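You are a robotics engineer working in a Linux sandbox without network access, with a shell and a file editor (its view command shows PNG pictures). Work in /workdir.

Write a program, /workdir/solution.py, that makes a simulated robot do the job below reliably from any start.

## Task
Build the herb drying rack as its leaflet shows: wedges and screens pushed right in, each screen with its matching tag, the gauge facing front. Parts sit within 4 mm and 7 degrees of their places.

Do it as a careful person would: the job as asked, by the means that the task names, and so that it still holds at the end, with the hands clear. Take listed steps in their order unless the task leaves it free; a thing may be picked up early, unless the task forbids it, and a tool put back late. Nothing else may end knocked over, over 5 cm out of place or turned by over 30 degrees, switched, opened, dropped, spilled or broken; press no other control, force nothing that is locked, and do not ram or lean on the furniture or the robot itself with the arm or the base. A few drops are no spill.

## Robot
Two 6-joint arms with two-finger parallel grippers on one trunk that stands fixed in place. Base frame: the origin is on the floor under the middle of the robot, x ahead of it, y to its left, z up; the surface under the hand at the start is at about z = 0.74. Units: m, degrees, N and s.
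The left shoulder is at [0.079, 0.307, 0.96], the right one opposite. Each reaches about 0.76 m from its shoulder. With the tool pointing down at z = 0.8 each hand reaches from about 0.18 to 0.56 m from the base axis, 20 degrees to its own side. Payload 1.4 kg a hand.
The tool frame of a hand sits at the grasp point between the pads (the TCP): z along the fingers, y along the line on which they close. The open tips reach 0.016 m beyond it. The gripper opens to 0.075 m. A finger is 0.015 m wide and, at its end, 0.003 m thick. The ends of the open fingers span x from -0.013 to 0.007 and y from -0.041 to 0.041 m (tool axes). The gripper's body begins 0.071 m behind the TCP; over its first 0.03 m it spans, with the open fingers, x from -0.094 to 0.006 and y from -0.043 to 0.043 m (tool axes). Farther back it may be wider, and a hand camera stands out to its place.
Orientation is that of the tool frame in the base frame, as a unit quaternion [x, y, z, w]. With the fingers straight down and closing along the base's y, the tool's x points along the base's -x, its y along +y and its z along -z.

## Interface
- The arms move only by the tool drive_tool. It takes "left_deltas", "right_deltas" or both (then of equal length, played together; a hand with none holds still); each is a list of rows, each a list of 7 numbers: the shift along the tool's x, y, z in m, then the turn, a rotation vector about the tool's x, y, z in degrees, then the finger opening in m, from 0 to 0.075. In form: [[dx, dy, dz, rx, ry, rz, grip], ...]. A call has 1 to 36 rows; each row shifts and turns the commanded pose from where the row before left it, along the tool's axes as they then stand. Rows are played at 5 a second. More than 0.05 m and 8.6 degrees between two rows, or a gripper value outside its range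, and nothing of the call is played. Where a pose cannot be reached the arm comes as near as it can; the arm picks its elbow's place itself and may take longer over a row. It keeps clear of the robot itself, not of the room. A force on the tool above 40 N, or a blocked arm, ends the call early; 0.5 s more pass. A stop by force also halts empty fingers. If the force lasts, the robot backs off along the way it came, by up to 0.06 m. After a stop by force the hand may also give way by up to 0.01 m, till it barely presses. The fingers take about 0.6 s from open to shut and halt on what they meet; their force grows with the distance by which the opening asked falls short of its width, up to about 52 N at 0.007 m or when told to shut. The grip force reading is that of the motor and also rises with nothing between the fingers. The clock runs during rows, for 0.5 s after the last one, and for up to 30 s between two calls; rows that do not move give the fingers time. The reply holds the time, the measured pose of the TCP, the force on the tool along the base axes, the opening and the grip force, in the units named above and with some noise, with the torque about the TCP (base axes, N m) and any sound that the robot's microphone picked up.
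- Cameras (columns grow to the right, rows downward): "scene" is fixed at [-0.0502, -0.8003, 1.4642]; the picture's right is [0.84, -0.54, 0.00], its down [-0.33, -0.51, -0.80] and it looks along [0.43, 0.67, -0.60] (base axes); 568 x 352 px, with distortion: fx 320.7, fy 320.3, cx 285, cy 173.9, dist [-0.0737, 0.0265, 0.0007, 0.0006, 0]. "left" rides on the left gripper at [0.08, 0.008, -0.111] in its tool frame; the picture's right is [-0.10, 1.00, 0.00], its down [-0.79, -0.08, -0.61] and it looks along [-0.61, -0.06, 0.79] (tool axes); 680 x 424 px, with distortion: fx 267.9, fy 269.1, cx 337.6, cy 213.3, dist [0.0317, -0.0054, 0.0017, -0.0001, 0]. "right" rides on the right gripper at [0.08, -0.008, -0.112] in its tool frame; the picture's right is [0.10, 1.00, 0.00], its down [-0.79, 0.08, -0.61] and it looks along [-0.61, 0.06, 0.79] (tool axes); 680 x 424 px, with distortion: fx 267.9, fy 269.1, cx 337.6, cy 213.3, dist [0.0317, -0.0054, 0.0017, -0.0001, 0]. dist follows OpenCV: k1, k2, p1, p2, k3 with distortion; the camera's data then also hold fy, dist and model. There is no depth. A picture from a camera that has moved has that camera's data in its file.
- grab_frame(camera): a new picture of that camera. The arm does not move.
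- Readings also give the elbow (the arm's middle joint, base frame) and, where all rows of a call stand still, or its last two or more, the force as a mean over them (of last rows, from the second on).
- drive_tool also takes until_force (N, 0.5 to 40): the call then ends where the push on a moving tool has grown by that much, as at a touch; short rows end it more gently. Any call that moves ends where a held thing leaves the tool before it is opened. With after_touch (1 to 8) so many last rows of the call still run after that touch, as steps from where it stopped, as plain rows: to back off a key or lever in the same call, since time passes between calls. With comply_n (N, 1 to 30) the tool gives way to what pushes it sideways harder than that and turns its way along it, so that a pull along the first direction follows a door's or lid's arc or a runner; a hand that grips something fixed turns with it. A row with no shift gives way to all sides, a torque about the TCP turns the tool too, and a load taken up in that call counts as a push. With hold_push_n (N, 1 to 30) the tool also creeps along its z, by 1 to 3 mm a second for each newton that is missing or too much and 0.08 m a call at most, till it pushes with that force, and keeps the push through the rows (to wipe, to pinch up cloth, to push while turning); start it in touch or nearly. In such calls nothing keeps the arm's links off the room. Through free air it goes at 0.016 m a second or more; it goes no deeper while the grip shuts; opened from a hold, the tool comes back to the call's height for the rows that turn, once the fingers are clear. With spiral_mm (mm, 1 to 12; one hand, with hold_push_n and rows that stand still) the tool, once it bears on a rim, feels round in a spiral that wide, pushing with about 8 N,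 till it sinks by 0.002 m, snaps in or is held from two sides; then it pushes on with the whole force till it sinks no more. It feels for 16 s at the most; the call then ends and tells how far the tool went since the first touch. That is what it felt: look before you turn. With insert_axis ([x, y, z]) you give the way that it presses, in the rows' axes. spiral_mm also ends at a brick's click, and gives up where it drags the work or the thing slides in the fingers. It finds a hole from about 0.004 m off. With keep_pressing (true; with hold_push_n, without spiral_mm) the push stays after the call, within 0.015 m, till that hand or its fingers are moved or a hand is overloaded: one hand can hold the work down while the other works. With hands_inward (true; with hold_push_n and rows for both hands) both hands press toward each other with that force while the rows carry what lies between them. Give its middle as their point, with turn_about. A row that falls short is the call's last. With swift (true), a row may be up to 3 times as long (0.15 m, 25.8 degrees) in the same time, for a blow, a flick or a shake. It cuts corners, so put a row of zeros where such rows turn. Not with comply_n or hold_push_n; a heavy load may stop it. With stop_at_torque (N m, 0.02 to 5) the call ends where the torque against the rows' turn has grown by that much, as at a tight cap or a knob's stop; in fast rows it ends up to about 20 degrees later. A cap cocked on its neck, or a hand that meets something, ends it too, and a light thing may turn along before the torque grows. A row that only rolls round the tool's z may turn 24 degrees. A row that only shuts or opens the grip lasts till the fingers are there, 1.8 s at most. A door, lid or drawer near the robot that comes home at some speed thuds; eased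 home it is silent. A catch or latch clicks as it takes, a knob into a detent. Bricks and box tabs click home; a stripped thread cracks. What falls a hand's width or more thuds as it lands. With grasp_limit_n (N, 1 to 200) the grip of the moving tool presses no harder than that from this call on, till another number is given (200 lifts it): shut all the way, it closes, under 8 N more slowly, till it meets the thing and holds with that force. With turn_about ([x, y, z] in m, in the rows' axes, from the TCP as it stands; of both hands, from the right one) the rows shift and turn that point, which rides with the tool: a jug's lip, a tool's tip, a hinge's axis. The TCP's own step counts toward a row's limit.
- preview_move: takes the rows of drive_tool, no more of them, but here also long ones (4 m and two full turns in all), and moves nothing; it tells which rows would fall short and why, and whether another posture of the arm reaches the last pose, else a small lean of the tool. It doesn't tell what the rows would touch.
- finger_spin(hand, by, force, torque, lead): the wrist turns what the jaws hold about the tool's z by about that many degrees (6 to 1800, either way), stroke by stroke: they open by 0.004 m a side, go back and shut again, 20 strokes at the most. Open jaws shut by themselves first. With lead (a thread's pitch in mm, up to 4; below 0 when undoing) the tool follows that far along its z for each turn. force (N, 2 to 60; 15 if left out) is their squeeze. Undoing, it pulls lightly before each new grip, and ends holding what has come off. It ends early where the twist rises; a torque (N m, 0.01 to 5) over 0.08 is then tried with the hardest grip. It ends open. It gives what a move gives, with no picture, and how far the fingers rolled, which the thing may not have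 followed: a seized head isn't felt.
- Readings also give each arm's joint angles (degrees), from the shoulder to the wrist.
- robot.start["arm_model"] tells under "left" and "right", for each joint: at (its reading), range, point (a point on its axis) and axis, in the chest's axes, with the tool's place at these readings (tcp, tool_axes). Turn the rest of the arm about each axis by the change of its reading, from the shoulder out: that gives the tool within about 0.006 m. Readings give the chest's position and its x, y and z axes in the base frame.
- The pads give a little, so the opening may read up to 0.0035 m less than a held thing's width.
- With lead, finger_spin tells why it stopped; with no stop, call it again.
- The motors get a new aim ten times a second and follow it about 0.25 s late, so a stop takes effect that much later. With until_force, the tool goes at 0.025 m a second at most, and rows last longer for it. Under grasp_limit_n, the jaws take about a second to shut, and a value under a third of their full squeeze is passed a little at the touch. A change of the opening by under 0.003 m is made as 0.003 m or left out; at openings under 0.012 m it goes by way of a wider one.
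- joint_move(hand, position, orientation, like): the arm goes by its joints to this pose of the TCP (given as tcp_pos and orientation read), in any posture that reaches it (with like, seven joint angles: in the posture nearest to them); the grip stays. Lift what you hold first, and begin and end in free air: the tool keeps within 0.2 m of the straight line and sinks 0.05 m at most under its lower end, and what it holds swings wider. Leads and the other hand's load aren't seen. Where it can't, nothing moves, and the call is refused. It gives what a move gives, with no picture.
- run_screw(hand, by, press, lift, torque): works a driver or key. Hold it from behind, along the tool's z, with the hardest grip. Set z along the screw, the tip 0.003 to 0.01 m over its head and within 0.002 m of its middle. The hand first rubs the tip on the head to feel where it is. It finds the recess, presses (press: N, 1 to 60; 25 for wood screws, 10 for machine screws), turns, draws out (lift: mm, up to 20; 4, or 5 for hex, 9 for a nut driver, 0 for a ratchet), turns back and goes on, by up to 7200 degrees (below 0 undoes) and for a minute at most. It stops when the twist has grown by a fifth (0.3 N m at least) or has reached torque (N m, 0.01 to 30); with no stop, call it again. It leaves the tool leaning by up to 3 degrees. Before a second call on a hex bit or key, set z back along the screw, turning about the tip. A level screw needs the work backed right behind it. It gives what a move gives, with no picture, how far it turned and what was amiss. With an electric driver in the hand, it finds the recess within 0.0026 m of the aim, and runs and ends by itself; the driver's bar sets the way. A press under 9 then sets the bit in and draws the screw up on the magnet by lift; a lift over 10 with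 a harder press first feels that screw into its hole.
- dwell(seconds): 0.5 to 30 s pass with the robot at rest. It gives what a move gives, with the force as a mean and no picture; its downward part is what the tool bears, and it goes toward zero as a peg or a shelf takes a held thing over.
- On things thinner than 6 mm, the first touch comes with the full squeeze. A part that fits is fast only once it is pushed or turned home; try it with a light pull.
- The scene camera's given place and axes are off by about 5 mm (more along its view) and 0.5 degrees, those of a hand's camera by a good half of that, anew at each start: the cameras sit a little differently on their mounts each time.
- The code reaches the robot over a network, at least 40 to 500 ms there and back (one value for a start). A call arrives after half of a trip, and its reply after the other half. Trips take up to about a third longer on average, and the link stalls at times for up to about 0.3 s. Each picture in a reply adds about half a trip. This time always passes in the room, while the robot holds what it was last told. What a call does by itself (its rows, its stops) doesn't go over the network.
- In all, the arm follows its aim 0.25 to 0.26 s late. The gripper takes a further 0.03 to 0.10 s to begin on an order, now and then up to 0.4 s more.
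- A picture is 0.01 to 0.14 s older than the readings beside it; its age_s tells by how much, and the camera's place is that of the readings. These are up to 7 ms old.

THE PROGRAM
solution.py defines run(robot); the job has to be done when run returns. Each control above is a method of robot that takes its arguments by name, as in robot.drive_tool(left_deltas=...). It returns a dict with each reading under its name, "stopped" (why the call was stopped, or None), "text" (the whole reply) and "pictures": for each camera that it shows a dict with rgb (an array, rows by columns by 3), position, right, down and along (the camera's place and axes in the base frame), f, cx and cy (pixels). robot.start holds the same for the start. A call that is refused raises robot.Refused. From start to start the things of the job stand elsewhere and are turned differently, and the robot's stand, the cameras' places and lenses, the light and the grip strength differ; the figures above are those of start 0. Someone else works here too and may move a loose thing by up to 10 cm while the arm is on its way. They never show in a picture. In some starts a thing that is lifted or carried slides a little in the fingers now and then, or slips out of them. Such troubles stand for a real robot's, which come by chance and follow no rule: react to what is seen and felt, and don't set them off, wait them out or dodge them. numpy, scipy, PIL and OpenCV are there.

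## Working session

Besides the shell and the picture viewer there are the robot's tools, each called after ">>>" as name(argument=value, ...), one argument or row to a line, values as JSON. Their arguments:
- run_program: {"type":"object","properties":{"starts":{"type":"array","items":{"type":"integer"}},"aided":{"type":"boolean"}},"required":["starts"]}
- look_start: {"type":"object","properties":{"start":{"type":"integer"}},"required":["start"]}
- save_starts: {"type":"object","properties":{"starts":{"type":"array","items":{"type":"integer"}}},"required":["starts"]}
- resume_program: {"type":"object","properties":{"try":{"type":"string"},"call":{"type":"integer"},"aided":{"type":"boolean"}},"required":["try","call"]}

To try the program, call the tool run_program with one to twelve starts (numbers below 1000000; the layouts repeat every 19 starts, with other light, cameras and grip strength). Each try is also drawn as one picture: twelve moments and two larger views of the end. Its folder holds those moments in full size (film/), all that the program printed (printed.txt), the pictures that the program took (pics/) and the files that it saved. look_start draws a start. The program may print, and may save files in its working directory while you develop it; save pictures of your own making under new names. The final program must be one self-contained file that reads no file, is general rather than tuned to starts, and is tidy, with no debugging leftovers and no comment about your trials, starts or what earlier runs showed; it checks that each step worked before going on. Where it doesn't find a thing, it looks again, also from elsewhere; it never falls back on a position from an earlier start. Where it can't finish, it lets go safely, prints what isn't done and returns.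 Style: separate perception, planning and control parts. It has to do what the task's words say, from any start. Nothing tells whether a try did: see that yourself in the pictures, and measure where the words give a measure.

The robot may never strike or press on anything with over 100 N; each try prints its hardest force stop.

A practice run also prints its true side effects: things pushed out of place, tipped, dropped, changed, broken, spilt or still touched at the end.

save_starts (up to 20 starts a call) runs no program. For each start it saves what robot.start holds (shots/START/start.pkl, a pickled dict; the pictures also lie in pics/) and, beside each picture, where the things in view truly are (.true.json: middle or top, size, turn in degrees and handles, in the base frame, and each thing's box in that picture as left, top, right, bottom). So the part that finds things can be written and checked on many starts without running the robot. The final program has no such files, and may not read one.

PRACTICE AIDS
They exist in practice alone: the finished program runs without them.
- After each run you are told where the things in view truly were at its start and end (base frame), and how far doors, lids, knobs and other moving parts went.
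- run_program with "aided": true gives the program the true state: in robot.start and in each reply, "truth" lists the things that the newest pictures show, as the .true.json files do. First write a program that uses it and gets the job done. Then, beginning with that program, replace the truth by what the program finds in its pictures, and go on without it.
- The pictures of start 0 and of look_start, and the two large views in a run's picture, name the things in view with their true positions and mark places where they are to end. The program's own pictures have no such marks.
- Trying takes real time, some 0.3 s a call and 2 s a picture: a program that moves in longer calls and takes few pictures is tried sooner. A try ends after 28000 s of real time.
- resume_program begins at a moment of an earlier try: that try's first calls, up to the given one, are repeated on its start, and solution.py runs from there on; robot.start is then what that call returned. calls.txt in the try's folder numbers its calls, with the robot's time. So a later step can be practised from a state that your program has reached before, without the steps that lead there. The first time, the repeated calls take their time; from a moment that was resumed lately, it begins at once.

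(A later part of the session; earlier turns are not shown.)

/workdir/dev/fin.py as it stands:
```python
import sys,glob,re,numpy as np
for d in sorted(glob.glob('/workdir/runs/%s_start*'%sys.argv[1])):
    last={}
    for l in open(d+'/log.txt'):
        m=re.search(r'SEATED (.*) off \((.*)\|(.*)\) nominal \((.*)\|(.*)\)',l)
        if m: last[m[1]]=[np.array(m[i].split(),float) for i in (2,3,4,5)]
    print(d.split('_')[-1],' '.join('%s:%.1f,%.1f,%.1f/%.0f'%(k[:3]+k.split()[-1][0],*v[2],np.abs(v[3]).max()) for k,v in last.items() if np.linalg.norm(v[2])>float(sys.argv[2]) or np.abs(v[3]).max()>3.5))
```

>>> run_program(
  starts=[133,135,136,138,139,141,142,144,145,148,149,151],
  aided=true,
)

```text
start 133: the program ran to its end; ended at 2355 s after 986 calls; force stops 0; side effects: none; picture: runs/054_start133/film.png
truly, at the start (base frame, m): side frame middle [0.575, 0.26, 0.872], turned -95.0 degrees; side frame middle [0.57, 0.208, 0.872], turned 85.0 degrees; top bar middle [0.474, -0.455, 0.76], turned -5.0 degrees; wedge key middle [0.4, -0.573, 0.752], turned 117.0 degrees; wedge key middle [0.257, -0.479, 0.764], turned 27.0 degrees; humidity gauge middle [0.498, -0.523, 0.788], turned -95.0 degrees; nettle screen middle [0.357, -0.32, 0.76], turned -95.0 degrees; nettle tag middle [0.366, 0.22, 0.771], turned -95.0 degrees; calendula screen middle [0.551, 0.075, 0.76], turned -95.0 degrees; calendula tag middle [0.371, 0.282, 0.771], turned -95.0 degrees; lavender screen middle [0.392, 0.089, 0.76], turned -95.0 degrees; lavender tag middle [0.435, 0.214, 0.771], turned -95.0 degrees; chamomile screen middle [0.516, -0.334, 0.76], turned -95.0 degrees; chamomile tag middle [0.441, 0.276, 0.771], turned -95.0 degrees; teal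 work board middle [0.452, -0.122, 0.757], turned -95.0 degrees; rack base middle [0.527, -0.129, 0.765], turned -95.0 degrees
truly, at the end (base frame, m): side frame middle [0.533, -0.059, 0.876], turned -95.0 degrees; side frame middle [0.521, -0.199, 0.876], turned 85.0 degrees; top bar middle [0.527, -0.129, 0.964], turned 85.0 degrees; wedge key middle [0.533, -0.057, 0.985], turned -95.0 degrees; wedge key middle [0.521, -0.2, 0.985], turned 85.0 degrees; humidity gauge middle [0.527, -0.128, 0.99], turned -94.0 degrees; nettle screen middle [0.51, -0.128, 0.808], turned -95.0 degrees; calendula screen middle [0.51, -0.127, 0.846], turned -95.0 degrees; lavender screen middle [0.51, -0.126, 0.884], turned -95.0 degrees; lavender tag middle [0.465, -0.079, 0.895], turned -93.0 degrees; chamomile screen middle [0.51, -0.127, 0.922], turned -95.0 degrees; chamomile tag middle [0.465, -0.078, 0.933], turned -94.0 degrees; plantain salve tin middle [0.323, -0.744, 0.749], turned -95.0 degrees; teal work board middle [0.452, -0.122, 0.757], turned -95.0 degrees; rack base middle [0.527, -0.129, 0.765], turned -95.0 degrees; wrapped soap middle [0.48, -0.788, 0.749], turned -11.0 degrees
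Setback: injected drop top bar
Setback: the right arm was stopped: stopped in row 7 (right hand): the held thing left the tool; the commanded pose is now the measured one
Setback: the right hand doesn't get to its place
Setback: injected drop lavender tag
Setback: the chamomile screen isn't where it was
BUILT [] True

start 135: the program ran to its end; ended at 1748 s after 819 calls; force stops 0; side effects: none; picture: runs/054_start135/film.png
truly, at the start (base frame, m): side frame middle [0.488, 0.34, 0.872], turned -85.0 degrees; side frame middle [0.493, 0.288, 0.872], turned 95.0 degrees; top bar middle [0.516, -0.381, 0.76], turned 5.0 degrees; wedge key middle [0.296, -0.387, 0.764], turned 51.0 degrees; wedge key middle [0.402, -0.463, 0.764], turned 6.0 degrees; humidity gauge middle [0.552, -0.443, 0.788], turned -85.0 degrees; nettle screen middle [0.377, -0.269, 0.76], turned -85.0 degrees; nettle tag middle [0.289, 0.264, 0.771], turned -85.0 degrees; calendula screen middle [0.498, 0.154, 0.76], turned -85.0 degrees; calendula tag middle [0.283, 0.326, 0.771], turned -85.0 degrees; lavender screen middle [0.338, 0.139, 0.76], turned -85.0 degrees; lavender tag middle [0.359, 0.271, 0.771], turned -85.0 degrees; chamomile screen middle [0.536, -0.254, 0.76], turned -85.0 degrees; chamomile tag middle [0.353, 0.333, 0.771], turned -85.0 degrees; teal work board middle [0.435, -0.058, 0.757], turned -85.0 degrees; rack base middle [0.51, -0.05, 0.765], turned -85.0 degrees
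truly, at the end (base frame, m): side frame middle [0.504, 0.019, 0.876], turned -85.0 degrees; side frame middle [0.517, -0.12, 0.876], turned 95.0 degrees; top bar middle [0.511, -0.05, 0.964], turned 95.0 degrees; wedge key middle [0.503, 0.021, 0.985], turned -85.0 degrees; wedge key middle [0.517, -0.121, 0.985], turned 95.0 degrees; humidity gauge middle [0.511, -0.05, 0.99], turned -82.0 degrees; nettle screen middle [0.492, -0.051, 0.808], turned -85.0 degrees; nettle tag middle [0.44, -0.011, 0.819], turned -88.0 degrees; calendula screen middle [0.493, -0.052, 0.846], turned -85.0 degrees; calendula tag middle [0.441, -0.013, 0.857], turned -85.0 degrees; lavender screen middle [0.493, -0.05, 0.884], turned -85.0 degrees; lavender tag middle [0.441, -0.011, 0.895], turned -84.0 degrees; chamomile screen middle [0.493, -0.052, 0.922], turned -85.0 degrees; chamomile tag middle [0.441, -0.012, 0.933], turned -84.0 degrees; teal work board middle [0.435, -0.058, 0.757], turned -85.0 degrees; rack base middle [0.51, -0.05, 0.765], turned -85.0 degrees
Setback: the right arm was stopped: out of reach
Setback: the right arm was stopped: out of reach
Setback: injected drop nettle screen
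Setback: injected drop calendula screen
BUILT [] True

start 136: the program ran to its end; ended at 2407 s after 952 calls; force stops 0; side effects: none; picture: runs/054_start136/film.png
truly, at the start (base frame, m): side frame middle [0.584, 0.355, 0.872], turned -90.0 degrees; side frame middle [0.584, 0.303, 0.872], turned 90.0 degrees; top bar middle [0.546, -0.366, 0.76], turned 0.0 degrees; wedge key middle [0.474, -0.067, 0.764], turned 81.0 degrees; wedge key middle [0.474, -0.452, 0.764], turned 31.0 degrees; humidity gauge middle [0.577, -0.431, 0.788], turned -90.0 degrees; nettle screen middle [0.419, -0.184, 0.76], turned -1.0 degrees; nettle tag middle [0.379, 0.298, 0.771], turned -90.0 degrees; calendula screen middle [0.577, 0.169, 0.76], turned -90.0 degrees; calendula tag middle [0.379, 0.36, 0.771], turned -90.0 degrees; lavender screen middle [0.417, 0.169, 0.76], turned -90.0 degrees; lavender tag middle [0.449, 0.298, 0.771], turned -90.0 degrees; chamomile screen middle [0.578, -0.241, 0.76], turned -90.0 degrees; chamomile tag middle [0.449, 0.36, 0.771], turned -90.0 degrees; teal work board middle [0.495, -0.036, 0.757], turned -90.0 degrees; rack base middle [0.57, -0.036, 0.765], turned -90.0 degrees
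truly, at the end (base frame, m): side frame middle [0.571, 0.034, 0.876], turned -90.0 degrees; side frame middle [0.571, -0.106, 0.876], turned 90.0 degrees; top bar middle [0.57, -0.036, 0.964], turned 90.0 degrees; wedge key middle [0.571, 0.037, 0.985], turned -90.0 degrees; wedge key middle [0.571, -0.108, 0.985], turned 90.0 degrees; humidity gauge middle [0.577, -0.431, 0.788], turned -90.0 degrees; nettle screen middle [0.554, -0.036, 0.808], turned -90.0 degrees; nettle tag middle [0.505, 0.008, 0.819], turned -92.0 degrees; calendula screen middle [0.554, -0.038, 0.846], turned -90.0 degrees; calendula tag middle [0.506, 0.006, 0.857], turned -90.0 degrees; lavender screen middle [0.427, -0.069, 0.789], turned -86.0 degrees; lavender tag middle [0.449, 0.298, 0.771], turned -90.0 degrees; chamomile screen middle [0.598, -0.218, 0.76], turned -86.0 degrees; chamomile tag middle [0.449, 0.36, 0.771], turned -90.0 degrees; plantain salve tin middle [0.423, -0.667, 0.749], turned -90.0 degrees; teal work board middle [0.495, -0.036, 0.757], turned -90.0 degrees
Setback: injected drop right wedge
Setback: the calendula tag has missed its seat
Setback: injected drop lavender screen
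Setback: the lavender screen was not found
Setback: the lavender screen isn't where it was
Setback: the lavender screen isn't where it was
Setback: the lavender screen isn't where it was
Setback: the lavender screen isn't where it was
Setback: the lavender screen isn't where it was
Setback: the lavender screen isn't where it was
Setback: the left arm has not arrived
UNDONE ['right frame'] True

start 138: the program ran to its end; ended at 1872 s after 856 calls; force stops 0; side effects: none; picture: runs/054_start138/film.png
truly, at the start (base frame, m): side frame middle [0.612, 0.294, 0.872], turned -92.0 degrees; side frame middle [0.61, 0.242, 0.872], turned 88.0 degrees; top bar middle [0.544, -0.425, 0.76], turned -2.0 degrees; wedge key middle [0.337, -0.438, 0.764], turned 148.0 degrees; wedge key middle [0.382, -0.556, 0.747], turned 165.0 degrees; humidity gauge middle [0.571, -0.491, 0.788], turned -92.0 degrees; nettle screen middle [0.421, -0.295, 0.76], turned -92.0 degrees; nettle tag middle [0.405, 0.245, 0.771], turned -92.0 degrees; calendula screen middle [0.597, 0.109, 0.76], turned -92.0 degrees; calendula tag middle [0.408, 0.307, 0.771], turned -92.0 degrees; lavender screen middle [0.437, 0.115, 0.76], turned -92.0 degrees; lavender tag middle [0.475, 0.243, 0.771], turned -92.0 degrees; chamomile screen middle [0.581, -0.301, 0.76], turned -92.0 degrees; chamomile tag middle [0.478, 0.304, 0.771], turned -92.0 degrees; teal work board middle [0.507, -0.093, 0.757], turned -92.0 degrees; rack base middle [0.582, -0.096, 0.765], turned -92.0 degrees
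truly, at the end (base frame, m): side frame middle [0.585, -0.026, 0.876], turned -92.0 degrees; side frame middle [0.58, -0.166, 0.876], turned 88.0 degrees; top bar middle [0.582, -0.096, 0.964], turned 88.0 degrees; wedge key middle [0.579, -0.168, 0.984], turned 88.0 degrees; wedge key middle [0.585, -0.024, 0.985], turned -92.0 degrees; humidity gauge middle [0.582, -0.096, 0.99], turned -92.0 degrees; nettle screen middle [0.565, -0.094, 0.808], turned -92.0 degrees; nettle tag middle [0.519, -0.047, 0.819], turned -92.0 degrees; calendula screen middle [0.565, -0.094, 0.846], turned -92.0 degrees; calendula tag middle [0.52, -0.048, 0.857], turned -92.0 degrees; lavender screen middle [0.565, -0.097, 0.884], turned -92.0 degrees; lavender tag middle [0.518, -0.05, 0.895], turned -92.0 degrees; chamomile screen middle [0.565, -0.093, 0.922], turned -93.0 degrees; chamomile tag middle [0.519, -0.047, 0.933], turned -93.0 degrees; teal work board middle [0.507, -0.093, 0.757], turned -92.0 degrees; rack base middle [0.582, -0.096, 0.765], turned -92.0 degrees
Setback: injected drop calendula tag
Setback: the calendula tag isn't where it was
Setback: injected drop chamomile screen
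BUILT [] True

start 139: the program ran to its end; ended at 2317 s after 918 calls; force stops 0; side effects: none; picture: runs/054_start139/film.png
truly, at the start (base frame, m): side frame middle [0.525, 0.359, 0.872], turned -90.0 degrees; side frame middle [0.525, 0.307, 0.872], turned 90.0 degrees; top bar middle [0.488, -0.362, 0.76], turned 0.0 degrees; wedge key middle [0.282, -0.051, 0.764], turned -177.0 degrees; wedge key middle [0.363, -0.459, 0.764], turned -5.0 degrees; humidity gauge middle [0.518, -0.427, 0.788], turned -90.0 degrees; nettle screen middle [0.36, -0.238, 0.76], turned -90.0 degrees; nettle tag middle [0.32, 0.301, 0.771], turned -90.0 degrees; calendula screen middle [0.518, 0.173, 0.76], turned -90.0 degrees; calendula tag middle [0.32, 0.363, 0.771], turned -90.0 degrees; lavender screen middle [0.358, 0.172, 0.76], turned -90.0 degrees; lavender tag middle [0.39, 0.301, 0.771], turned -90.0 degrees; chamomile screen middle [0.52, -0.237, 0.76], turned -90.0 degrees; chamomile tag middle [0.39, 0.363, 0.771], turned -90.0 degrees; teal work board middle [0.437, -0.032, 0.757], turned -90.0 degrees; plantain salve tin middle [0.365, -0.663, 0.749], turned -90.0 degrees
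truly, at the end (base frame, m): side frame middle [0.512, 0.038, 0.876], turned -90.0 degrees; side frame middle [0.513, -0.102, 0.876], turned 90.0 degrees; top bar middle [0.512, -0.032, 0.964], turned 90.0 degrees; wedge key middle [0.512, 0.04, 0.985], turned -90.0 degrees; wedge key middle [0.513, -0.103, 0.985], turned 90.0 degrees; humidity gauge middle [0.513, -0.032, 0.99], turned -89.0 degrees; nettle screen middle [0.495, -0.034, 0.808], turned -90.0 degrees; nettle tag middle [0.447, 0.01, 0.819], turned -90.0 degrees; calendula screen middle [0.495, -0.032, 0.846], turned -90.0 degrees; calendula tag middle [0.446, 0.011, 0.857], turned -89.0 degrees; lavender screen middle [0.495, -0.032, 0.884], turned -90.0 degrees; lavender tag middle [0.446, 0.011, 0.895], turned -90.0 degrees; chamomile screen middle [0.495, -0.033, 0.922], turned -90.0 degrees; chamomile tag middle [0.446, 0.011, 0.933], turned -89.0 degrees; teal work board middle [0.437, -0.032, 0.757], turned -90.0 degrees; rack base middle [0.512, -0.032, 0.765], turned -90.0 degrees
Setback: the nettle tag has shifted in the fingers
Setback: the nettle tag has missed its seat
Setback: injected drop lavender screen
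Setback: injected drop gauge
BUILT [] True

start 141: the program ran to its end; ended at 2547 s after 1066 calls; force stops 0; side effects: none; picture: runs/054_start141/film.png
truly, at the start (base frame, m): side frame middle [0.604, 0.313, 0.872], turned -95.0 degrees; side frame middle [0.599, 0.262, 0.872], turned 85.0 degrees; top bar middle [0.498, -0.401, 0.76], turned -5.0 degrees; wedge key middle [0.303, -0.446, 0.764], turned 130.0 degrees; wedge key middle [0.633, -0.442, 0.747], turned -90.0 degrees; humidity gauge middle [0.526, -0.514, 0.771], turned -101.0 degrees; nettle screen middle [0.382, -0.265, 0.76], turned -95.0 degrees; nettle tag middle [0.395, 0.276, 0.771], turned -95.0 degrees; calendula screen middle [0.579, 0.129, 0.76], turned -95.0 degrees; calendula tag middle [0.401, 0.337, 0.771], turned -95.0 degrees; lavender screen middle [0.42, 0.144, 0.76], turned -95.0 degrees; lavender tag middle [0.465, 0.269, 0.771], turned -95.0 degrees; chamomile screen middle [0.542, -0.279, 0.76], turned -95.0 degrees; chamomile tag middle [0.47, 0.331, 0.771], turned -95.0 degrees; teal work board middle [0.479, -0.068, 0.757], turned -95.0 degrees; rack base middle [0.553, -0.075, 0.765], turned -95.0 degrees
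truly, at the end (base frame, m): side frame middle [0.56, -0.005, 0.876], turned -95.0 degrees; side frame middle [0.548, -0.144, 0.876], turned 85.0 degrees; top bar middle [0.553, -0.074, 0.964], turned 85.0 degrees; wedge key middle [0.547, -0.145, 0.984], turned 85.0 degrees; wedge key middle [0.56, -0.003, 0.985], turned -97.0 degrees; humidity gauge middle [0.68, -0.045, 0.747], turned 61.0 degrees; nettle screen middle [0.536, -0.071, 0.808], turned -96.0 degrees; calendula screen middle [0.536, -0.072, 0.846], turned -96.0 degrees; lavender screen middle [0.536, -0.071, 0.884], turned -95.0 degrees; chamomile screen middle [0.537, -0.073, 0.922], turned -95.0 degrees; chamomile tag middle [0.493, -0.024, 0.933], turned -95.0 degrees; plantain salve tin middle [0.346, -0.689, 0.749], turned -95.0 degrees; teal work board middle [0.479, -0.068, 0.757], turned -95.0 degrees; wrapped soap middle [0.502, -0.733, 0.749], turned -11.0 degrees
Setback: the wedge isn't where it was
Setback: injected drop right wedge
Setback: the wedge does not go in
Setback: the right arm was stopped: stopped in row 9 (right hand): the held thing left the tool; the commanded pose is now the measured one
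Setback: injected drop gauge
Setback: no way was found to handle the gauge
Setback: no way was found to handle the gauge
Setback: no way was found to handle the gauge
Setback: no way was found to handle the gauge
Setback: no way was found to handle the gauge
Setback: no way was found to handle the gauge
Setback: no way was found to handle the gauge
Setback: no way was found to handle the gauge
Setback: no way was found to handle the gauge
Setback: no way was found to handle the gauge
Setback: no way was found to handle the gauge
Setback: no way was found to handle the gauge
Setback: no way was found to handle the gauge
Setback: no way was found to handle the gauge
UNDONE ['gauge'] True

start 142: the program ran to its end; ended at 2357 s after 865 calls; force stops 0; side effects: dr chamomile on the floor; picture: runs/054_start142/film.png
truly, at the start (base frame, m): side frame middle [0.612, 0.331, 0.872], turned -96.0 degrees; side frame middle [0.607, 0.28, 0.872], turned 84.0 degrees; top bar middle [0.497, -0.381, 0.76], turned -6.0 degrees; wedge key middle [0.373, -0.429, 0.764], turned -172.0 degrees; wedge key middle [0.317, -0.476, 0.759], turned 94.0 degrees; humidity gauge middle [0.512, -0.474, 0.783], turned -112.0 degrees; nettle screen middle [0.383, -0.244, 0.76], turned -96.0 degrees; nettle tag middle [0.402, 0.296, 0.771], turned -96.0 degrees; calendula screen middle [0.585, 0.147, 0.76], turned -96.0 degrees; calendula tag middle [0.409, 0.358, 0.771], turned -96.0 degrees; lavender screen middle [0.426, 0.164, 0.76], turned -96.0 degrees; lavender tag middle [0.472, 0.289, 0.771], turned -96.0 degrees; chamomile screen middle [0.542, -0.26, 0.76], turned -96.0 degrees; chamomile tag middle [0.478, 0.351, 0.771], turned -96.0 degrees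; teal work board middle [0.481, -0.048, 0.757], turned -96.0 degrees; rack base middle [0.556, -0.056, 0.765], turned -96.0 degrees
truly, at the end (base frame, m): side frame middle [0.564, 0.014, 0.876], turned -96.0 degrees; side frame middle [0.549, -0.126, 0.876], turned 84.0 degrees; top bar middle [0.557, -0.056, 0.964], turned 84.0 degrees; wedge key middle [0.549, -0.127, 0.984], turned 84.0 degrees; humidity gauge middle [0.512, -0.474, 0.783], turned -112.0 degrees; nettle screen middle [0.539, -0.056, 0.808], turned -96.0 degrees; nettle tag middle [0.495, -0.008, 0.819], turned -97.0 degrees; calendula screen middle [0.539, -0.053, 0.846], turned -97.0 degrees; calendula tag middle [0.496, -0.003, 0.857], turned -95.0 degrees; lavender screen middle [0.539, -0.052, 0.884], turned -96.0 degrees; lavender tag middle [0.497, -0.003, 0.895], turned -96.0 degrees; chamomile screen middle [0.41, 0.029, 0.007], turned -73.0 degrees; chamomile tag middle [0.478, 0.351, 0.771], turned -96.0 degrees; teal work board middle [0.482, -0.048, 0.757], turned -96.0 degrees; rack base middle [0.556, -0.056, 0.765], turned -96.0 degrees
Setback: injected drop nettle tag
Setback: the nettle tag has shifted in the fingers
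Setback: injected drop chamomile screen
Setback: the fingers did not close on the chamomile screen
Setback: the chamomile screen isn't where it was
Setback: the chamomile screen isn't where it was
Setback: the chamomile screen isn't where it was
Setback: the chamomile screen isn't where it was
Setback: the chamomile screen isn't where it was
Setback: the chamomile screen isn't where it was
UNDONE ['left frame'] True

start 144: the program ran to its end; ended at 2025 s after 898 calls; force stops 0; side effects: none; picture: runs/054_start144/film.png
truly, at the start (base frame, m): side frame middle [0.519, 0.322, 0.872], turned -87.0 degrees; side frame middle [0.522, 0.27, 0.872], turned 93.0 degrees; top bar middle [0.521, -0.4, 0.76], turned 3.0 degrees; wedge key middle [0.349, -0.086, 0.764], turned 144.0 degrees; wedge key middle [0.483, -0.516, 0.747], turned -176.0 degrees; humidity gauge middle [0.56, -0.496, 0.783], turned -62.0 degrees; nettle screen middle [0.386, -0.283, 0.76], turned -87.0 degrees; nettle tag middle [0.318, 0.253, 0.771], turned -87.0 degrees; calendula screen middle [0.539, 0.149, 0.76], turned -74.0 degrees; calendula tag middle [0.314, 0.315, 0.771], turned -87.0 degrees; lavender screen middle [0.362, 0.126, 0.76], turned -87.0 degrees; lavender tag middle [0.387, 0.257, 0.771], turned -87.0 degrees; chamomile screen middle [0.546, -0.273, 0.76], turned -87.0 degrees; chamomile tag middle [0.384, 0.319, 0.771], turned -87.0 degrees; teal work board middle [0.452, -0.074, 0.757], turned -87.0 degrees; plantain salve tin middle [0.414, -0.707, 0.749], turned -87.0 degrees
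truly, at the end (base frame, m): side frame middle [0.524, 0.0, 0.876], turned -86.0 degrees; side frame middle [0.532, -0.14, 0.876], turned 93.0 degrees; top bar middle [0.527, -0.069, 0.964], turned -87.0 degrees; wedge key middle [0.531, -0.141, 0.985], turned 94.0 degrees; wedge key middle [0.523, 0.003, 0.985], turned -86.0 degrees; humidity gauge middle [0.528, -0.069, 0.99], turned -87.0 degrees; nettle screen middle [0.51, -0.072, 0.808], turned -87.0 degrees; calendula screen middle [0.51, -0.072, 0.846], turned -87.0 degrees; lavender screen middle [0.51, -0.071, 0.884], turned -87.0 degrees; lavender tag middle [0.459, -0.03, 0.895], turned -86.0 degrees; chamomile screen middle [0.51, -0.07, 0.922], turned -87.0 degrees; chamomile tag middle [0.46, -0.029, 0.933], turned -84.0 degrees; teal work board middle [0.452, -0.074, 0.757], turned -87.0 degrees; rack base middle [0.527, -0.069, 0.765], turned -87.0 degrees
Setback: injected drop top bar
Setback: injected drop calendula screen
Setback: the lavender tag isn't where it was
BUILT [] True

start 145: the program ran to its end; ended at 1993 s after 827 calls; force stops 0; side effects: none; picture: runs/054_start145/film.png
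truly, at the start (base frame, m): side frame middle [0.508, 0.254, 0.872], turned -95.0 degrees; side frame middle [0.503, 0.203, 0.872], turned 85.0 degrees; top bar middle [0.4, -0.459, 0.76], turned -5.0 degrees; wedge key middle [0.198, -0.453, 0.764], turned 81.0 degrees; wedge key middle [0.229, -0.548, 0.764], turned 84.0 degrees; humidity gauge middle [0.423, -0.527, 0.788], turned -95.0 degrees; nettle screen middle [0.284, -0.323, 0.76], turned -95.0 degrees; nettle tag middle [0.299, 0.217, 0.771], turned -95.0 degrees; calendula screen middle [0.483, 0.07, 0.76], turned -95.0 degrees; calendula tag middle [0.304, 0.279, 0.771], turned -95.0 degrees; lavender screen middle [0.323, 0.085, 0.76], turned -95.0 degrees; lavender tag middle [0.368, 0.211, 0.771], turned -95.0 degrees; chamomile screen middle [0.444, -0.338, 0.76], turned -95.0 degrees; chamomile tag middle [0.374, 0.272, 0.771], turned -95.0 degrees; rack base middle [0.456, -0.133, 0.765], turned -95.0 degrees; teal work board middle [0.381, -0.126, 0.757], turned -95.0 degrees
truly, at the end (base frame, m): side frame middle [0.463, -0.064, 0.876], turned -95.0 degrees; side frame middle [0.45, -0.203, 0.876], turned 85.0 degrees; top bar middle [0.457, -0.134, 0.964], turned 85.0 degrees; wedge key middle [0.463, -0.061, 0.985], turned -95.0 degrees; wedge key middle [0.45, -0.206, 0.985], turned 85.0 degrees; humidity gauge middle [0.458, -0.134, 0.99], turned -95.0 degrees; nettle screen middle [0.439, -0.13, 0.808], turned -96.0 degrees; nettle tag middle [0.396, -0.082, 0.819], turned -95.0 degrees; calendula screen middle [0.439, -0.132, 0.846], turned -96.0 degrees; calendula tag middle [0.395, -0.084, 0.857], turned -96.0 degrees; lavender screen middle [0.44, -0.13, 0.884], turned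 -95.0 degrees; lavender tag middle [0.396, -0.082, 0.895], turned -95.0 degrees; chamomile screen middle [0.439, -0.133, 0.922], turned -96.0 degrees; chamomile tag middle [0.395, -0.084, 0.933], turned -94.0 degrees; rack base middle [0.456, -0.133, 0.765], turned -95.0 degrees; teal work board middle [0.381, -0.126, 0.757], turned -95.0 degrees
Setback: injected drop left wedge
Setback: injected drop nettle tag
Setback: there is no free way for the left arm
BUILT [] True

start 148: the program ran to its end; ended at 1043 s after 377 calls; force stops 0; side effects: none; picture: runs/054_start148/film.png
truly, at the start (base frame, m): side frame middle [0.494, 0.367, 0.872], turned -90.0 degrees; side frame middle [0.493, 0.315, 0.872], turned 90.0 degrees; top bar middle [0.357, -0.456, 0.76], turned -83.0 degrees; wedge key middle [0.198, -0.336, 0.747], turned 74.0 degrees; wedge key middle [0.264, -0.427, 0.764], turned 171.0 degrees; humidity gauge middle [0.48, -0.419, 0.788], turned -90.0 degrees; nettle screen middle [0.323, -0.228, 0.76], turned -90.0 degrees; nettle tag middle [0.288, 0.311, 0.771], turned -90.0 degrees; calendula screen middle [0.485, 0.181, 0.76], turned -90.0 degrees; calendula tag middle [0.289, 0.373, 0.771], turned -90.0 degrees; lavender screen middle [0.325, 0.182, 0.76], turned -90.0 degrees; lavender tag middle [0.358, 0.311, 0.771], turned -90.0 degrees; chamomile screen middle [0.483, -0.229, 0.76], turned -90.0 degrees; chamomile tag middle [0.359, 0.373, 0.771], turned -90.0 degrees; teal work board middle [0.402, -0.024, 0.757], turned -90.0 degrees; rack base middle [0.477, -0.024, 0.765], turned -90.0 degrees
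truly, at the end (base frame, m): side frame middle [0.477, 0.046, 0.876], turned -90.0 degrees; side frame middle [0.476, -0.094, 0.876], turned 90.0 degrees; top bar middle [0.476, -0.024, 0.964], turned 90.0 degrees; wedge key middle [0.628, 0.211, 0.752], turned -140.0 degrees; humidity gauge middle [0.48, -0.419, 0.788], turned -90.0 degrees; nettle screen middle [0.323, -0.228, 0.76], turned -90.0 degrees; nettle tag middle [0.288, 0.311, 0.771], turned -90.0 degrees; calendula screen middle [0.485, 0.181, 0.76], turned -90.0 degrees; calendula tag middle [0.289, 0.373, 0.771], turned -90.0 degrees; lavender screen middle [0.325, 0.182, 0.76], turned -90.0 degrees; lavender tag middle [0.358, 0.311, 0.771], turned -90.0 degrees; chamomile screen middle [0.483, -0.229, 0.76], turned -90.0 degrees; chamomile tag middle [0.359, 0.373, 0.771], turned -90.0 degrees; plantain salve tin middle [0.324, -0.654, 0.749], turned -90.0 degrees
Setback: injected drop right wedge
Setback: no way was found to handle the wedge
Setback: no way was found to handle the wedge
Setback: no way was found to handle the wedge
Setback: no way was found to handle the wedge
Setback: no way was found to handle the wedge
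Setback: no way was found to handle the wedge
Setback: no way was found to handle the wedge
Setback: no way was found to handle the wedge
Setback: no way was found to handle the wedge
Setback: no way was found to handle the wedge
Setback: no way was found to handle the wedge
Setback: no way was found to handle the wedge
Setback: no way was found to handle the wedge
Setback: no way was found to handle the wedge
UNDONE ['right wedge'] True

start 149: the program ran to its end; ended at 1826 s after 787 calls; force stops 0; side effects: none; picture: runs/054_start149/film.png
truly, at the start (base frame, m): side frame middle [0.448, 0.349, 0.872], turned -84.0 degrees; side frame middle [0.453, 0.297, 0.872], turned 96.0 degrees; top bar middle [0.483, -0.372, 0.76], turned 6.0 degrees; wedge key middle [0.454, -0.453, 0.764], turned 48.0 degrees; wedge key middle [0.405, -0.438, 0.764], turned 126.0 degrees; humidity gauge middle [0.519, -0.434, 0.788], turned -84.0 degrees; nettle screen middle [0.332, -0.267, 0.76], turned -179.0 degrees; nettle tag middle [0.25, 0.271, 0.771], turned -84.0 degrees; calendula screen middle [0.459, 0.163, 0.76], turned -84.0 degrees; calendula tag middle [0.243, 0.333, 0.771], turned -84.0 degrees; lavender screen middle [0.3, 0.147, 0.76], turned -84.0 degrees; lavender tag middle [0.319, 0.278, 0.771], turned -84.0 degrees; chamomile screen middle [0.507, -0.235, 0.76], turned 1.0 degrees; chamomile tag middle [0.313, 0.34, 0.771], turned -84.0 degrees; teal work board middle [0.399, -0.049, 0.757], turned -84.0 degrees; rack base middle [0.473, -0.041, 0.765], turned -84.0 degrees
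truly, at the end (base frame, m): side frame middle [0.467, 0.028, 0.876], turned -84.0 degrees; side frame middle [0.481, -0.111, 0.876], turned 96.0 degrees; top bar middle [0.474, -0.041, 0.964], turned 96.0 degrees; wedge key middle [0.481, -0.112, 0.985], turned 96.0 degrees; wedge key middle [0.466, 0.03, 0.985], turned -85.0 degrees; humidity gauge middle [0.474, -0.041, 0.99], turned -84.0 degrees; nettle screen middle [0.456, -0.043, 0.808], turned -84.0 degrees; nettle tag middle [0.404, -0.005, 0.819], turned -84.0 degrees; calendula screen middle [0.457, -0.044, 0.846], turned -84.0 degrees; calendula tag middle [0.405, -0.006, 0.857], turned -84.0 degrees; lavender screen middle [0.457, -0.043, 0.884], turned -84.0 degrees; lavender tag middle [0.404, -0.004, 0.895], turned -84.0 degrees; chamomile screen middle [0.456, -0.043, 0.922], turned -85.0 degrees; chamomile tag middle [0.404, -0.003, 0.933], turned -85.0 degrees; rack base middle [0.473, -0.041, 0.765], turned -84.0 degrees; teal work board middle [0.399, -0.049, 0.757], turned -84.0 degrees
Setback: injected drop lavender screen
Setback: the lavender screen isn't where it was
Setback: injected drop chamomile screen
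BUILT [] True

start 151: the program ran to its end; ended at 1369 s after 503 calls; force stops 0; side effects: none; picture: runs/054_start151/film.png
truly, at the start (base frame, m): side frame middle [0.542, 0.38, 0.872], turned -96.0 degrees; side frame middle [0.536, 0.329, 0.872], turned 84.0 degrees; top bar middle [0.432, -0.333, 0.76], turned -6.0 degrees; wedge key middle [0.29, -0.062, 0.764], turned 56.0 degrees; wedge key middle [0.248, -0.352, 0.764], turned 122.0 degrees; humidity gauge middle [0.455, -0.401, 0.788], turned -96.0 degrees; nettle screen middle [0.317, -0.196, 0.76], turned -96.0 degrees; nettle tag middle [0.332, 0.344, 0.771], turned -96.0 degrees; calendula screen middle [0.516, 0.196, 0.76], turned -96.0 degrees; calendula tag middle [0.338, 0.405, 0.771], turned -96.0 degrees; lavender screen middle [0.356, 0.212, 0.76], turned -96.0 degrees; lavender tag middle [0.402, 0.337, 0.771], turned -96.0 degrees; chamomile screen middle [0.476, -0.212, 0.76], turned -96.0 degrees; chamomile tag middle [0.408, 0.399, 0.771], turned -96.0 degrees; teal work board middle [0.414, 0.0, 0.757], turned -96.0 degrees; rack base middle [0.489, -0.007, 0.765], turned -96.0 degrees
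truly, at the end (base frame, m): side frame middle [0.495, 0.063, 0.876], turned -96.0 degrees; side frame middle [0.481, -0.077, 0.876], turned 84.0 degrees; top bar middle [0.488, -0.007, 0.964], turned 85.0 degrees; wedge key middle [0.562, -0.021, 0.77], turned 178.0 degrees; wedge key middle [0.481, -0.079, 0.985], turned 85.0 degrees; humidity gauge middle [0.455, -0.401, 0.788], turned -96.0 degrees; nettle screen middle [0.317, -0.196, 0.76], turned -96.0 degrees; calendula screen middle [0.516, 0.196, 0.76], turned -96.0 degrees; lavender screen middle [0.356, 0.212, 0.76], turned -96.0 degrees; chamomile screen middle [0.476, -0.212, 0.76], turned -96.0 degrees; teal work board middle [0.414, 0.0, 0.757], turned -96.0 degrees; plantain salve tin middle [0.278, -0.62, 0.749], turned -96.0 degrees; rack base middle [0.489, -0.007, 0.765], turned -96.0 degrees; wrapped soap middle [0.434, -0.666, 0.749], turned -12.0 degrees; herb drying rack leaflet middle [0.718, -0.166, 0.873], turned -85.0 degrees
Setback: injected drop right wedge
Setback: no way was found to handle the wedge
Setback: no way was found to handle the wedge
Setback: no way was found to handle the wedge
Setback: no way was found to handle the wedge
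Setback: no way was found to handle the wedge
Setback: no way was found to handle the wedge
Setback: no way was found to handle the wedge
Setback: no way was found to handle the wedge
Setback: no way was found to handle the wedge
Setback: no way was found to handle the wedge
Setback: no way was found to handle the wedge
Setback: no way was found to handle the wedge
Setback: no way was found to handle the wedge
Setback: no way was found to handle the wedge
Setback: no way was found to handle the wedge
UNDONE ['left wedge'] True
```

```bash
cd /workdir; ls; wc -l src/*; python3 dev/fin.py 054 1.9
```

```text
build.py
db
dev
di
lb
lg
pics
runs
shots
solution.py
src
start0
tab.py
tab.txt
v
    28 src/00_head.py
   142 src/10_geometry.py
   268 src/20_shapes.py
   129 src/25_parts.py
   179 src/30_arm.py
   181 src/40_estimate.py
   270 src/42_picture.py
   415 src/44_world.py
   155 src/46_find.py
   242 src/50_space.py
   474 src/52_grips.py
    79 src/54_views.py
   227 src/60_control.py
   162 src/70_scout.py
   250 src/74_handle.py
   216 src/78_build.py
  3417 total
start133 rigw:-2.2,1.2,0.7/3
start135 rigw:-2.1,0.8,0.8/2 lefw:-1.2,-2.8,0.4/3 nett:-0.7,2.0,0.8/3 lavs:-0.4,1.9,0.2/0 lavt:0.5,2.0,0.6/2
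start136 rigw:-1.9,-0.0,0.6/3 lefw:-2.7,-0.4,1.0/3 nett:-1.9,2.1,0.6/3
start138 lefw:-1.0,-1.6,0.6/2 nets:-0.1,1.9,-0.0/0 nett:0.3,2.2,0.5/1 calt:0.5,1.8,1.1/0 chas:-0.4,2.0,0.0/0 chat:0.8,2.1,0.8/0
start139 rigw:-2.5,0.8,0.9/2 lefw:-1.6,-1.3,0.6/2 nett:-0.3,-1.9,1.1/2
start141 lefw:-2.7,-0.4,1.1/3 nett:-1.5,1.1,0.8/1 lavt:-2.0,1.4,0.7/1 chat:-4.3,-0.2,1.0/1
start142 lefw:-1.9,-0.1,0.7/3 nett:-2.0,-1.9,0.4/1 cals:-1.3,2.0,0.1/1 calt:-0.4,2.7,0.7/1 lavs:-0.7,1.8,0.2/0 lavt:-1.1,1.9,0.7/1
start144 lefw:-1.9,-1.6,1.1/2 nett:0.2,-2.0,0.9/1 calt:-0.5,-2.1,0.8/2
start145 topb:1.9,-0.1,-0.4/0 rigw:-0.9,2.0,0.6/2 lefw:-1.7,-1.8,0.7/2 gaug:2.1,-0.7,0.1/1
start148 
start149 rigw:-2.0,1.1,0.4/2 lefw:-2.9,-1.1,0.6/2
start151 rigw:-1.8,0.3,0.3/4
```

```bash
cd /workdir; cat src/78_build.py; ./lb 054_start136 | tail -60
```

```text
# ==================================================================================================
# Task: the steps of the leaflet
# ==================================================================================================

MOST_MOVES = 30             # for one step, counting looks and moves that fail
MOST_RETRIES = 5            # without letting go of a part
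MOST_ROUNDS = 4
MOST_VAIN_SEARCHES = 5
NEAR_ENOUGH, STRAIGHT_ENOUGH = 2.5 * MM, 5.2 * DEG
LENIENCIES = (1, 1.15, 1.3)     # for a part that has not yet, once, or more often been put right


class Builder:
    """Goes through the steps, checks each, and deals with setbacks."""

    def __init__(self, rig):
        self.rig, self.world, self.scout = rig, rig.world, Scout(rig)
        self.handler = Handler(self.scout)
        self.attempts, self.retries, self.troubled = 0, 0, False

    def found_in_seat(self, part, seat):
        world, last_pose, lost_at, part.seat = self.world, part.pose, part.lost_at, seat
        short = misfit(world, part)[0]
        assume_seated(world, part, seat, short * (part.kind.slides and 0 < short < part.kind.depth), 5 * MM)
        part.known = True
        if not self.scout.inspect(part, 3):
            world.estimate.reset(part, None, last_pose, LYING_ASKEW)
            world.lose(part)
            part.lost_at = lost_at
        return part.known

    def locate(self, part, seat):
        """Finds a part that has gone missing.  If that was at its seat, or if it isn't elsewhere, it may be in its seat."""
        home = place_of(seat_pose(self.world, seat), part.shape.centre)
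        at_seat = part.lost_at is not None and (seat.vain_searches or length(part.lost_at - home) < part.kind.depth + 2 * HOVER)
        if not (at_seat and self.found_in_seat(part, seat)) and not self.scout.search(part):
            seat.vain_searches += 1
            raise Setback(f"the {part.name} was not found")

    def choose(self, seat):
        """The part to use for a seat and its next transfer, or None for the transfer."""
        loose = [part for part in self.world.parts if part.kind is seat.kind and part.seat is None]
        plans = [(part, plan_transfer(self.world, part, seat)) for part in loose]
        return min(plans, key=lambda plan: plan[1].cost if plan[1] else np.inf)

    def give_room(self, part):
        """Pushes a part that can't be taken where it lies a little way off, and has it looked for anew."""
        plan = plan_shove(self.world, part)
        try:
            if plan is not None:
                self.handler.shove(*plan)
        finally:
            self.world.lose(part)

    def attempt(self, seat, action, part, transfer):
        if transfer is None:
            if part.parent is None:
                self.give_room(part)
            raise Setback(f"no way was found to handle the {part.name}")
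        self.attempts += 1
        try:
            action(part, transfer)
        except Setback:
            seat.failed_grips += (transfer.grip,)
            for holder in seat.holders:
                holder.done = False
            raise

    def fault(self, part):
        """How badly a part is taken to sit, as a share of what is allowed.  Once the frames are joined,
        their leaning is judged, and put right, at the wedges.  A screen answers for where it holds its tag."""
        short, distance, angle = misfit(self.world, part)
        if part.kind.clamp:
            distance = max(distance, length(sway_at(self.world, part.seat)))
        elif part.kind.slides:
            distance = max(1.4 * abs(short), *(0.8 * stray(self.world, each) for each in [part, *self.world.held_by(part)]))
        elif self.world.held_by(part):
            distance = abs(short)
        return max(distance / NEAR_ENOUGH, angle / STRAIGHT_ENOUGH) / LENIENCIES[min(part.seat.corrections, 2)]

    def sits_right(self, part):
        """Looks at a part in its seat with an open mind about how far it is in, and from a second side if it seems a little off."""
        world = self.world
        world.doubt_seating(part, 2 * MM)
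        if not self.scout.inspect(part):
            world.lose(part)
            raise Setback(f"the {part.name} isn't seen in its seat")
        if 1 <= self.fault(part) < 2:
            self.scout.inspect(part, 1, [arm.camera.pose[:3, 3] for arm in world.arms])
        return self.fault(part) < 1

    def put_right(self, part):
        askew = misfit(self.world, part)[2] >= STRAIGHT_ENOUGH * LENIENCIES[1]
        transfer = plan_push(self.world, part) if askew or not part.kind.clamp else None
        if transfer is None and part.kind.clamp:
            self.attempt(part.seat, self.handler.squeeze_home, part, plan_squeeze(self.world, part))
        else:
            self.attempt(part.seat, self.handler.push_home, part, transfer)
        part.seat.corrections += 1

    def set_aside(self, part):
        station = plan_setting_aside(self.world, part)
        if station is None:
            raise Setback(f"there is no place for the {part.name}")
        self.handler.set_down(part, station)

    def go_on_with(self, part):
        """Makes a new attempt with a part that is still in the hand, if what is to hold it is still in place,
        there is a way to do so, and this hasn't been tried too often."""
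        seat, transfer = next(seat for seat in self.world.seats if seat.kind is part.kind and seat.part is None), None
        self.scout.find_in_hand(part)
        self.retries += 1
        if all(holder.part for holder in seat.holders) and self.retries <= MOST_RETRIES:
            for holder in seat.holders:
                holder.done = self.sits_right(holder.part)
            transfer = plan_transfer(self.world, part, seat)
        if transfer is None:
            self.set_aside(part)
        else:
            self.attempt(seat, self.handler.move, part, transfer)

    def next_move(self):
        """Does whatever comes next for a part that is held, or else for the first step that isn't done."""
        seat = next(seat for seat in self.world.seats if not seat.done)
        part, missing = seat.part, [part for part in self.world.parts if part.kind is seat.kind and not part.known]
        held = [part for part in self.world.parts if part.held]
        self.retries *= bool(held)
        if held:
            self.go_on_with(held[0])
        elif part is None and missing:
            self.locate(missing[0], seat)
        elif part is None:
            self.attempt(seat, self.handler.move, *self.choose(seat))
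        elif self.sits_right(part):
            seat.done = True
            for holder in seat.holders:
                holder.done = not holder.kind.slides or self.fault(holder.part) < 1
        else:
            self.put_right(part)

    def recover(self):
        """After a setback, finds out what the hands still hold, and opens those that hold nothing to go on with."""
        world, rig = self.world, self.rig
        rig.pause()
        for arm in world.arms:
            part = world.load_of(arm)
            if part is not None and part.seat is not None:
                assume_seated(world, part, part.seat, max(misfit(world, part)[0], 0.0), 2 * MM)
            elif part is not None and not self.handler.holds(arm, part.grip):
                world.lose(part)
            if world.load_of(arm) is None and rig.orders[arm].opening == 0:
                rig.relax(arm)
                rig.set_fingers(arm, arm.opening + SPARE_OPENING + 2 * MM)
        for arm in world.arms:
            if world.load_of(arm) is None:
                rig.park(arm)

    def persist(self, action, finished, most_moves=MOST_MOVES):
        """Repeats an action, whatever its setbacks, till something is finished; returns whether it is.
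        A calculation that has no solution counts as a setback."""
        for _ in range(most_moves):
            if finished():
                break
            try:
                if self.troubled:
                    self.recover()
                action()
                self.troubled = False
            except (Setback, ValueError) as setback:
                print(f"Setback: {setback}")
                self.troubled = True
        return finished()

    def go_through_steps(self):
        """Sees to the steps in their order, going back to any that comes into doubt; returns whether all are done."""
        seats = self.world.seats
        for seat in seats:
            seat.done = False
        for steps in (seats[:count + 1] for count in range(len(seats))):
            self.persist(self.next_move, lambda: all(seat.done for seat in steps)
                         or any(seat.vain_searches >= MOST_VAIN_SEARCHES for seat in steps))
            if not all(seat.done for seat in steps):
                return False
        return True

    def build(self):
        """Builds the rack, and then goes over it till a whole round finds nothing to put right."""
        if self.persist(self.scout.survey, lambda: not self.world.searching, 4):
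            for _ in range(MOST_ROUNDS):
                attempts = self.attempts
                if not self.go_through_steps() or self.attempts == attempts:
                    break

    def clear_hand(self, arm):
        part = self.world.load_of(arm)
        if part is not None:
            self.set_aside(part)
        self.rig.park(arm)

    def clear_hands(self):
        """Puts down what is still held, and raises the hands away from the work."""
        waiting = list(self.world.arms)

        def clear_next():
            waiting.reverse()
            self.clear_hand(waiting[-1])
            waiting.pop()

        return self.persist(clear_next, lambda: not waiting, 8)


def run(robot):
    builder = Builder(Rig(robot, World(robot.start)))
    builder.build()
    undone = [seat.name for seat in builder.world.seats if not seat.done] + ["clearing the hands"] * (not builder.clear_hands())
    print("Not done, or not seen to be right: " + ", ".join(undone) if undone else "The rack is built.")
c726 plan lavender screen l14 c0.20 (-177 -171 78|-179 3 79) > (-2 -0 131|139 -90 -139)
c729 ERR laven [-111.3 -188.1 14.5] tilt 86/45
c729 !!  lavender screen isn't where it was
c734 SEATED right frame off (0.7 -0.4 0.2|0.2 0.1 -0.2)
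c736 SEATED left frame off (-0.7 -0.0 -0.1|-0.0 0.1 0.0)
c738 ERR laven [125.4 43.8 80.1] tilt 0/45
c740 ERR laven [125.3 44. 80.1] tilt 0/45
c742 ERR laven [125.3 43.8 80.1] tilt 0/45
c742 search lavender screen
c750 plan lavender screen r6 c5.59 (-195 -348 148|-0 -4 -0) > (-164 -24 342|152 -19 -79)
c753 ERR laven [-129.8 -269.1 11.4] tilt 89/45
c753 !!  lavender screen isn't where it was
c758 SEATED right frame off (0.8 -0.5 0.6|0.2 0.0 -0.0)
c760 SEATED left frame off (-0.7 0.2 0.2|0.1 0.0 -0.1)
c762 ERR laven [125.5 43.8 80.2] tilt 0/45
c764 ERR laven [125.5 43.8 80.2] tilt 0/45
c766 ERR laven [125.4 44.2 80.2] tilt 0/45
c766 search lavender screen
c772 plan lavender screen l14 c0.57 (-201 -310 76|-15 -0 -81) > (-8 -0 131|0 -75 -0)
c774 ERR laven [-134. -332.9 14.9] tilt 88/45
c774 !!  lavender screen isn't where it was
c779 SEATED right frame off (1.3 -0.2 0.3|0.1 -0.1 0.1)
c781 SEATED left frame off (-1.1 0.1 -0.1|0.2 -0.3 0.2)
c783 ERR laven [126. 43.7 80.1] tilt 0/45
c785 ERR laven [126.2 45.3 79.8] tilt 0/45
c787 ERR laven [126.1 44.4 79.7] tilt 0/45
c787 search lavender screen
c822 plan lavender screen r6 c3.86 (-232 241 151|-6 -38 11) > (-117 88 230|-9 -15 39)
c827 ERR laven [-151.3 262.4 14.1] tilt 86/45
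c827 !!  lavender screen isn't where it was
c833 SEATED right frame off (1.3 -0.4 -0.1|0.2 -0.0 0.2)
c835 SEATED left frame off (-0.8 0.0 -0.0|0.2 0.0 -0.1)
c837 ERR laven [125.7 43.5 80. ] tilt 0/45
c839 ERR laven [125.6 43.3 80. ] tilt 0/45
c841 ERR laven [125.6 43.9 80.1] tilt 0/45
c841 search lavender screen
c897 plan lavender screen l14 c0.87 (-164 -279 62|-179 -6 94) > (-2 0 131|-179 -90 179)
c902 ERR laven [ -98.9 -297.9 14.2] tilt 83/44
c902 !!  lavender screen isn't where it was
c907 SEATED right frame off (1.1 -0.6 0.3|0.1 -0.1 -0.0)
c909 SEATED left frame off (-0.7 0.1 0.2|-0.2 0.0 -0.1)
c911 ERR laven [125.5 42.6 80.1] tilt 0/44
c913 ERR laven [125.5 43.4 80.1] tilt 0/44
c915 ERR laven [125.4 42.9 80.2] tilt 0/44
c915 search lavender screen
c922 plan lavender screen l14 c2.21 (-206 -329 71|-1 -6 -83) > (-2 -0 131|149 -89 -149)
c924 ERR laven [-140.1 -348. 12.5] tilt 84/44
c924 !!  lavender screen isn't where it was
c929 SEATED right frame off (0.9 -0.3 0.3|0.1 0.2 -0.0)
c931 SEATED left frame off (-0.9 -0.0 -0.1|-0.2 -0.0 0.1)
c933 ERR laven [125.6 43.8 80.2] tilt 0/44
c935 ERR laven [125.6 43. 80.1] tilt 0/44
c937 ERR laven [125.5 43.3 80.1] tilt 0/44
c937 search lavender screen
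c943 plan lavender screen l14 c0.62 (-194 -212 61|-30 3 -92) > (0 0 128|0 -60 -0)
c945 TEXT the left forearm leant on something, up to 16 N
c945 !!  left arm has not arrived
c945 ==== ROUND False
c952 ==== END ['right frame'] True
c952 {'plan_path': (268, 32), 'picture': (269, 13), 'fuse': (269, 359), 'find_board': (1, 3), 'ranked_views': (206, 96), 'scan': (19, 131), 'lying_pla
```

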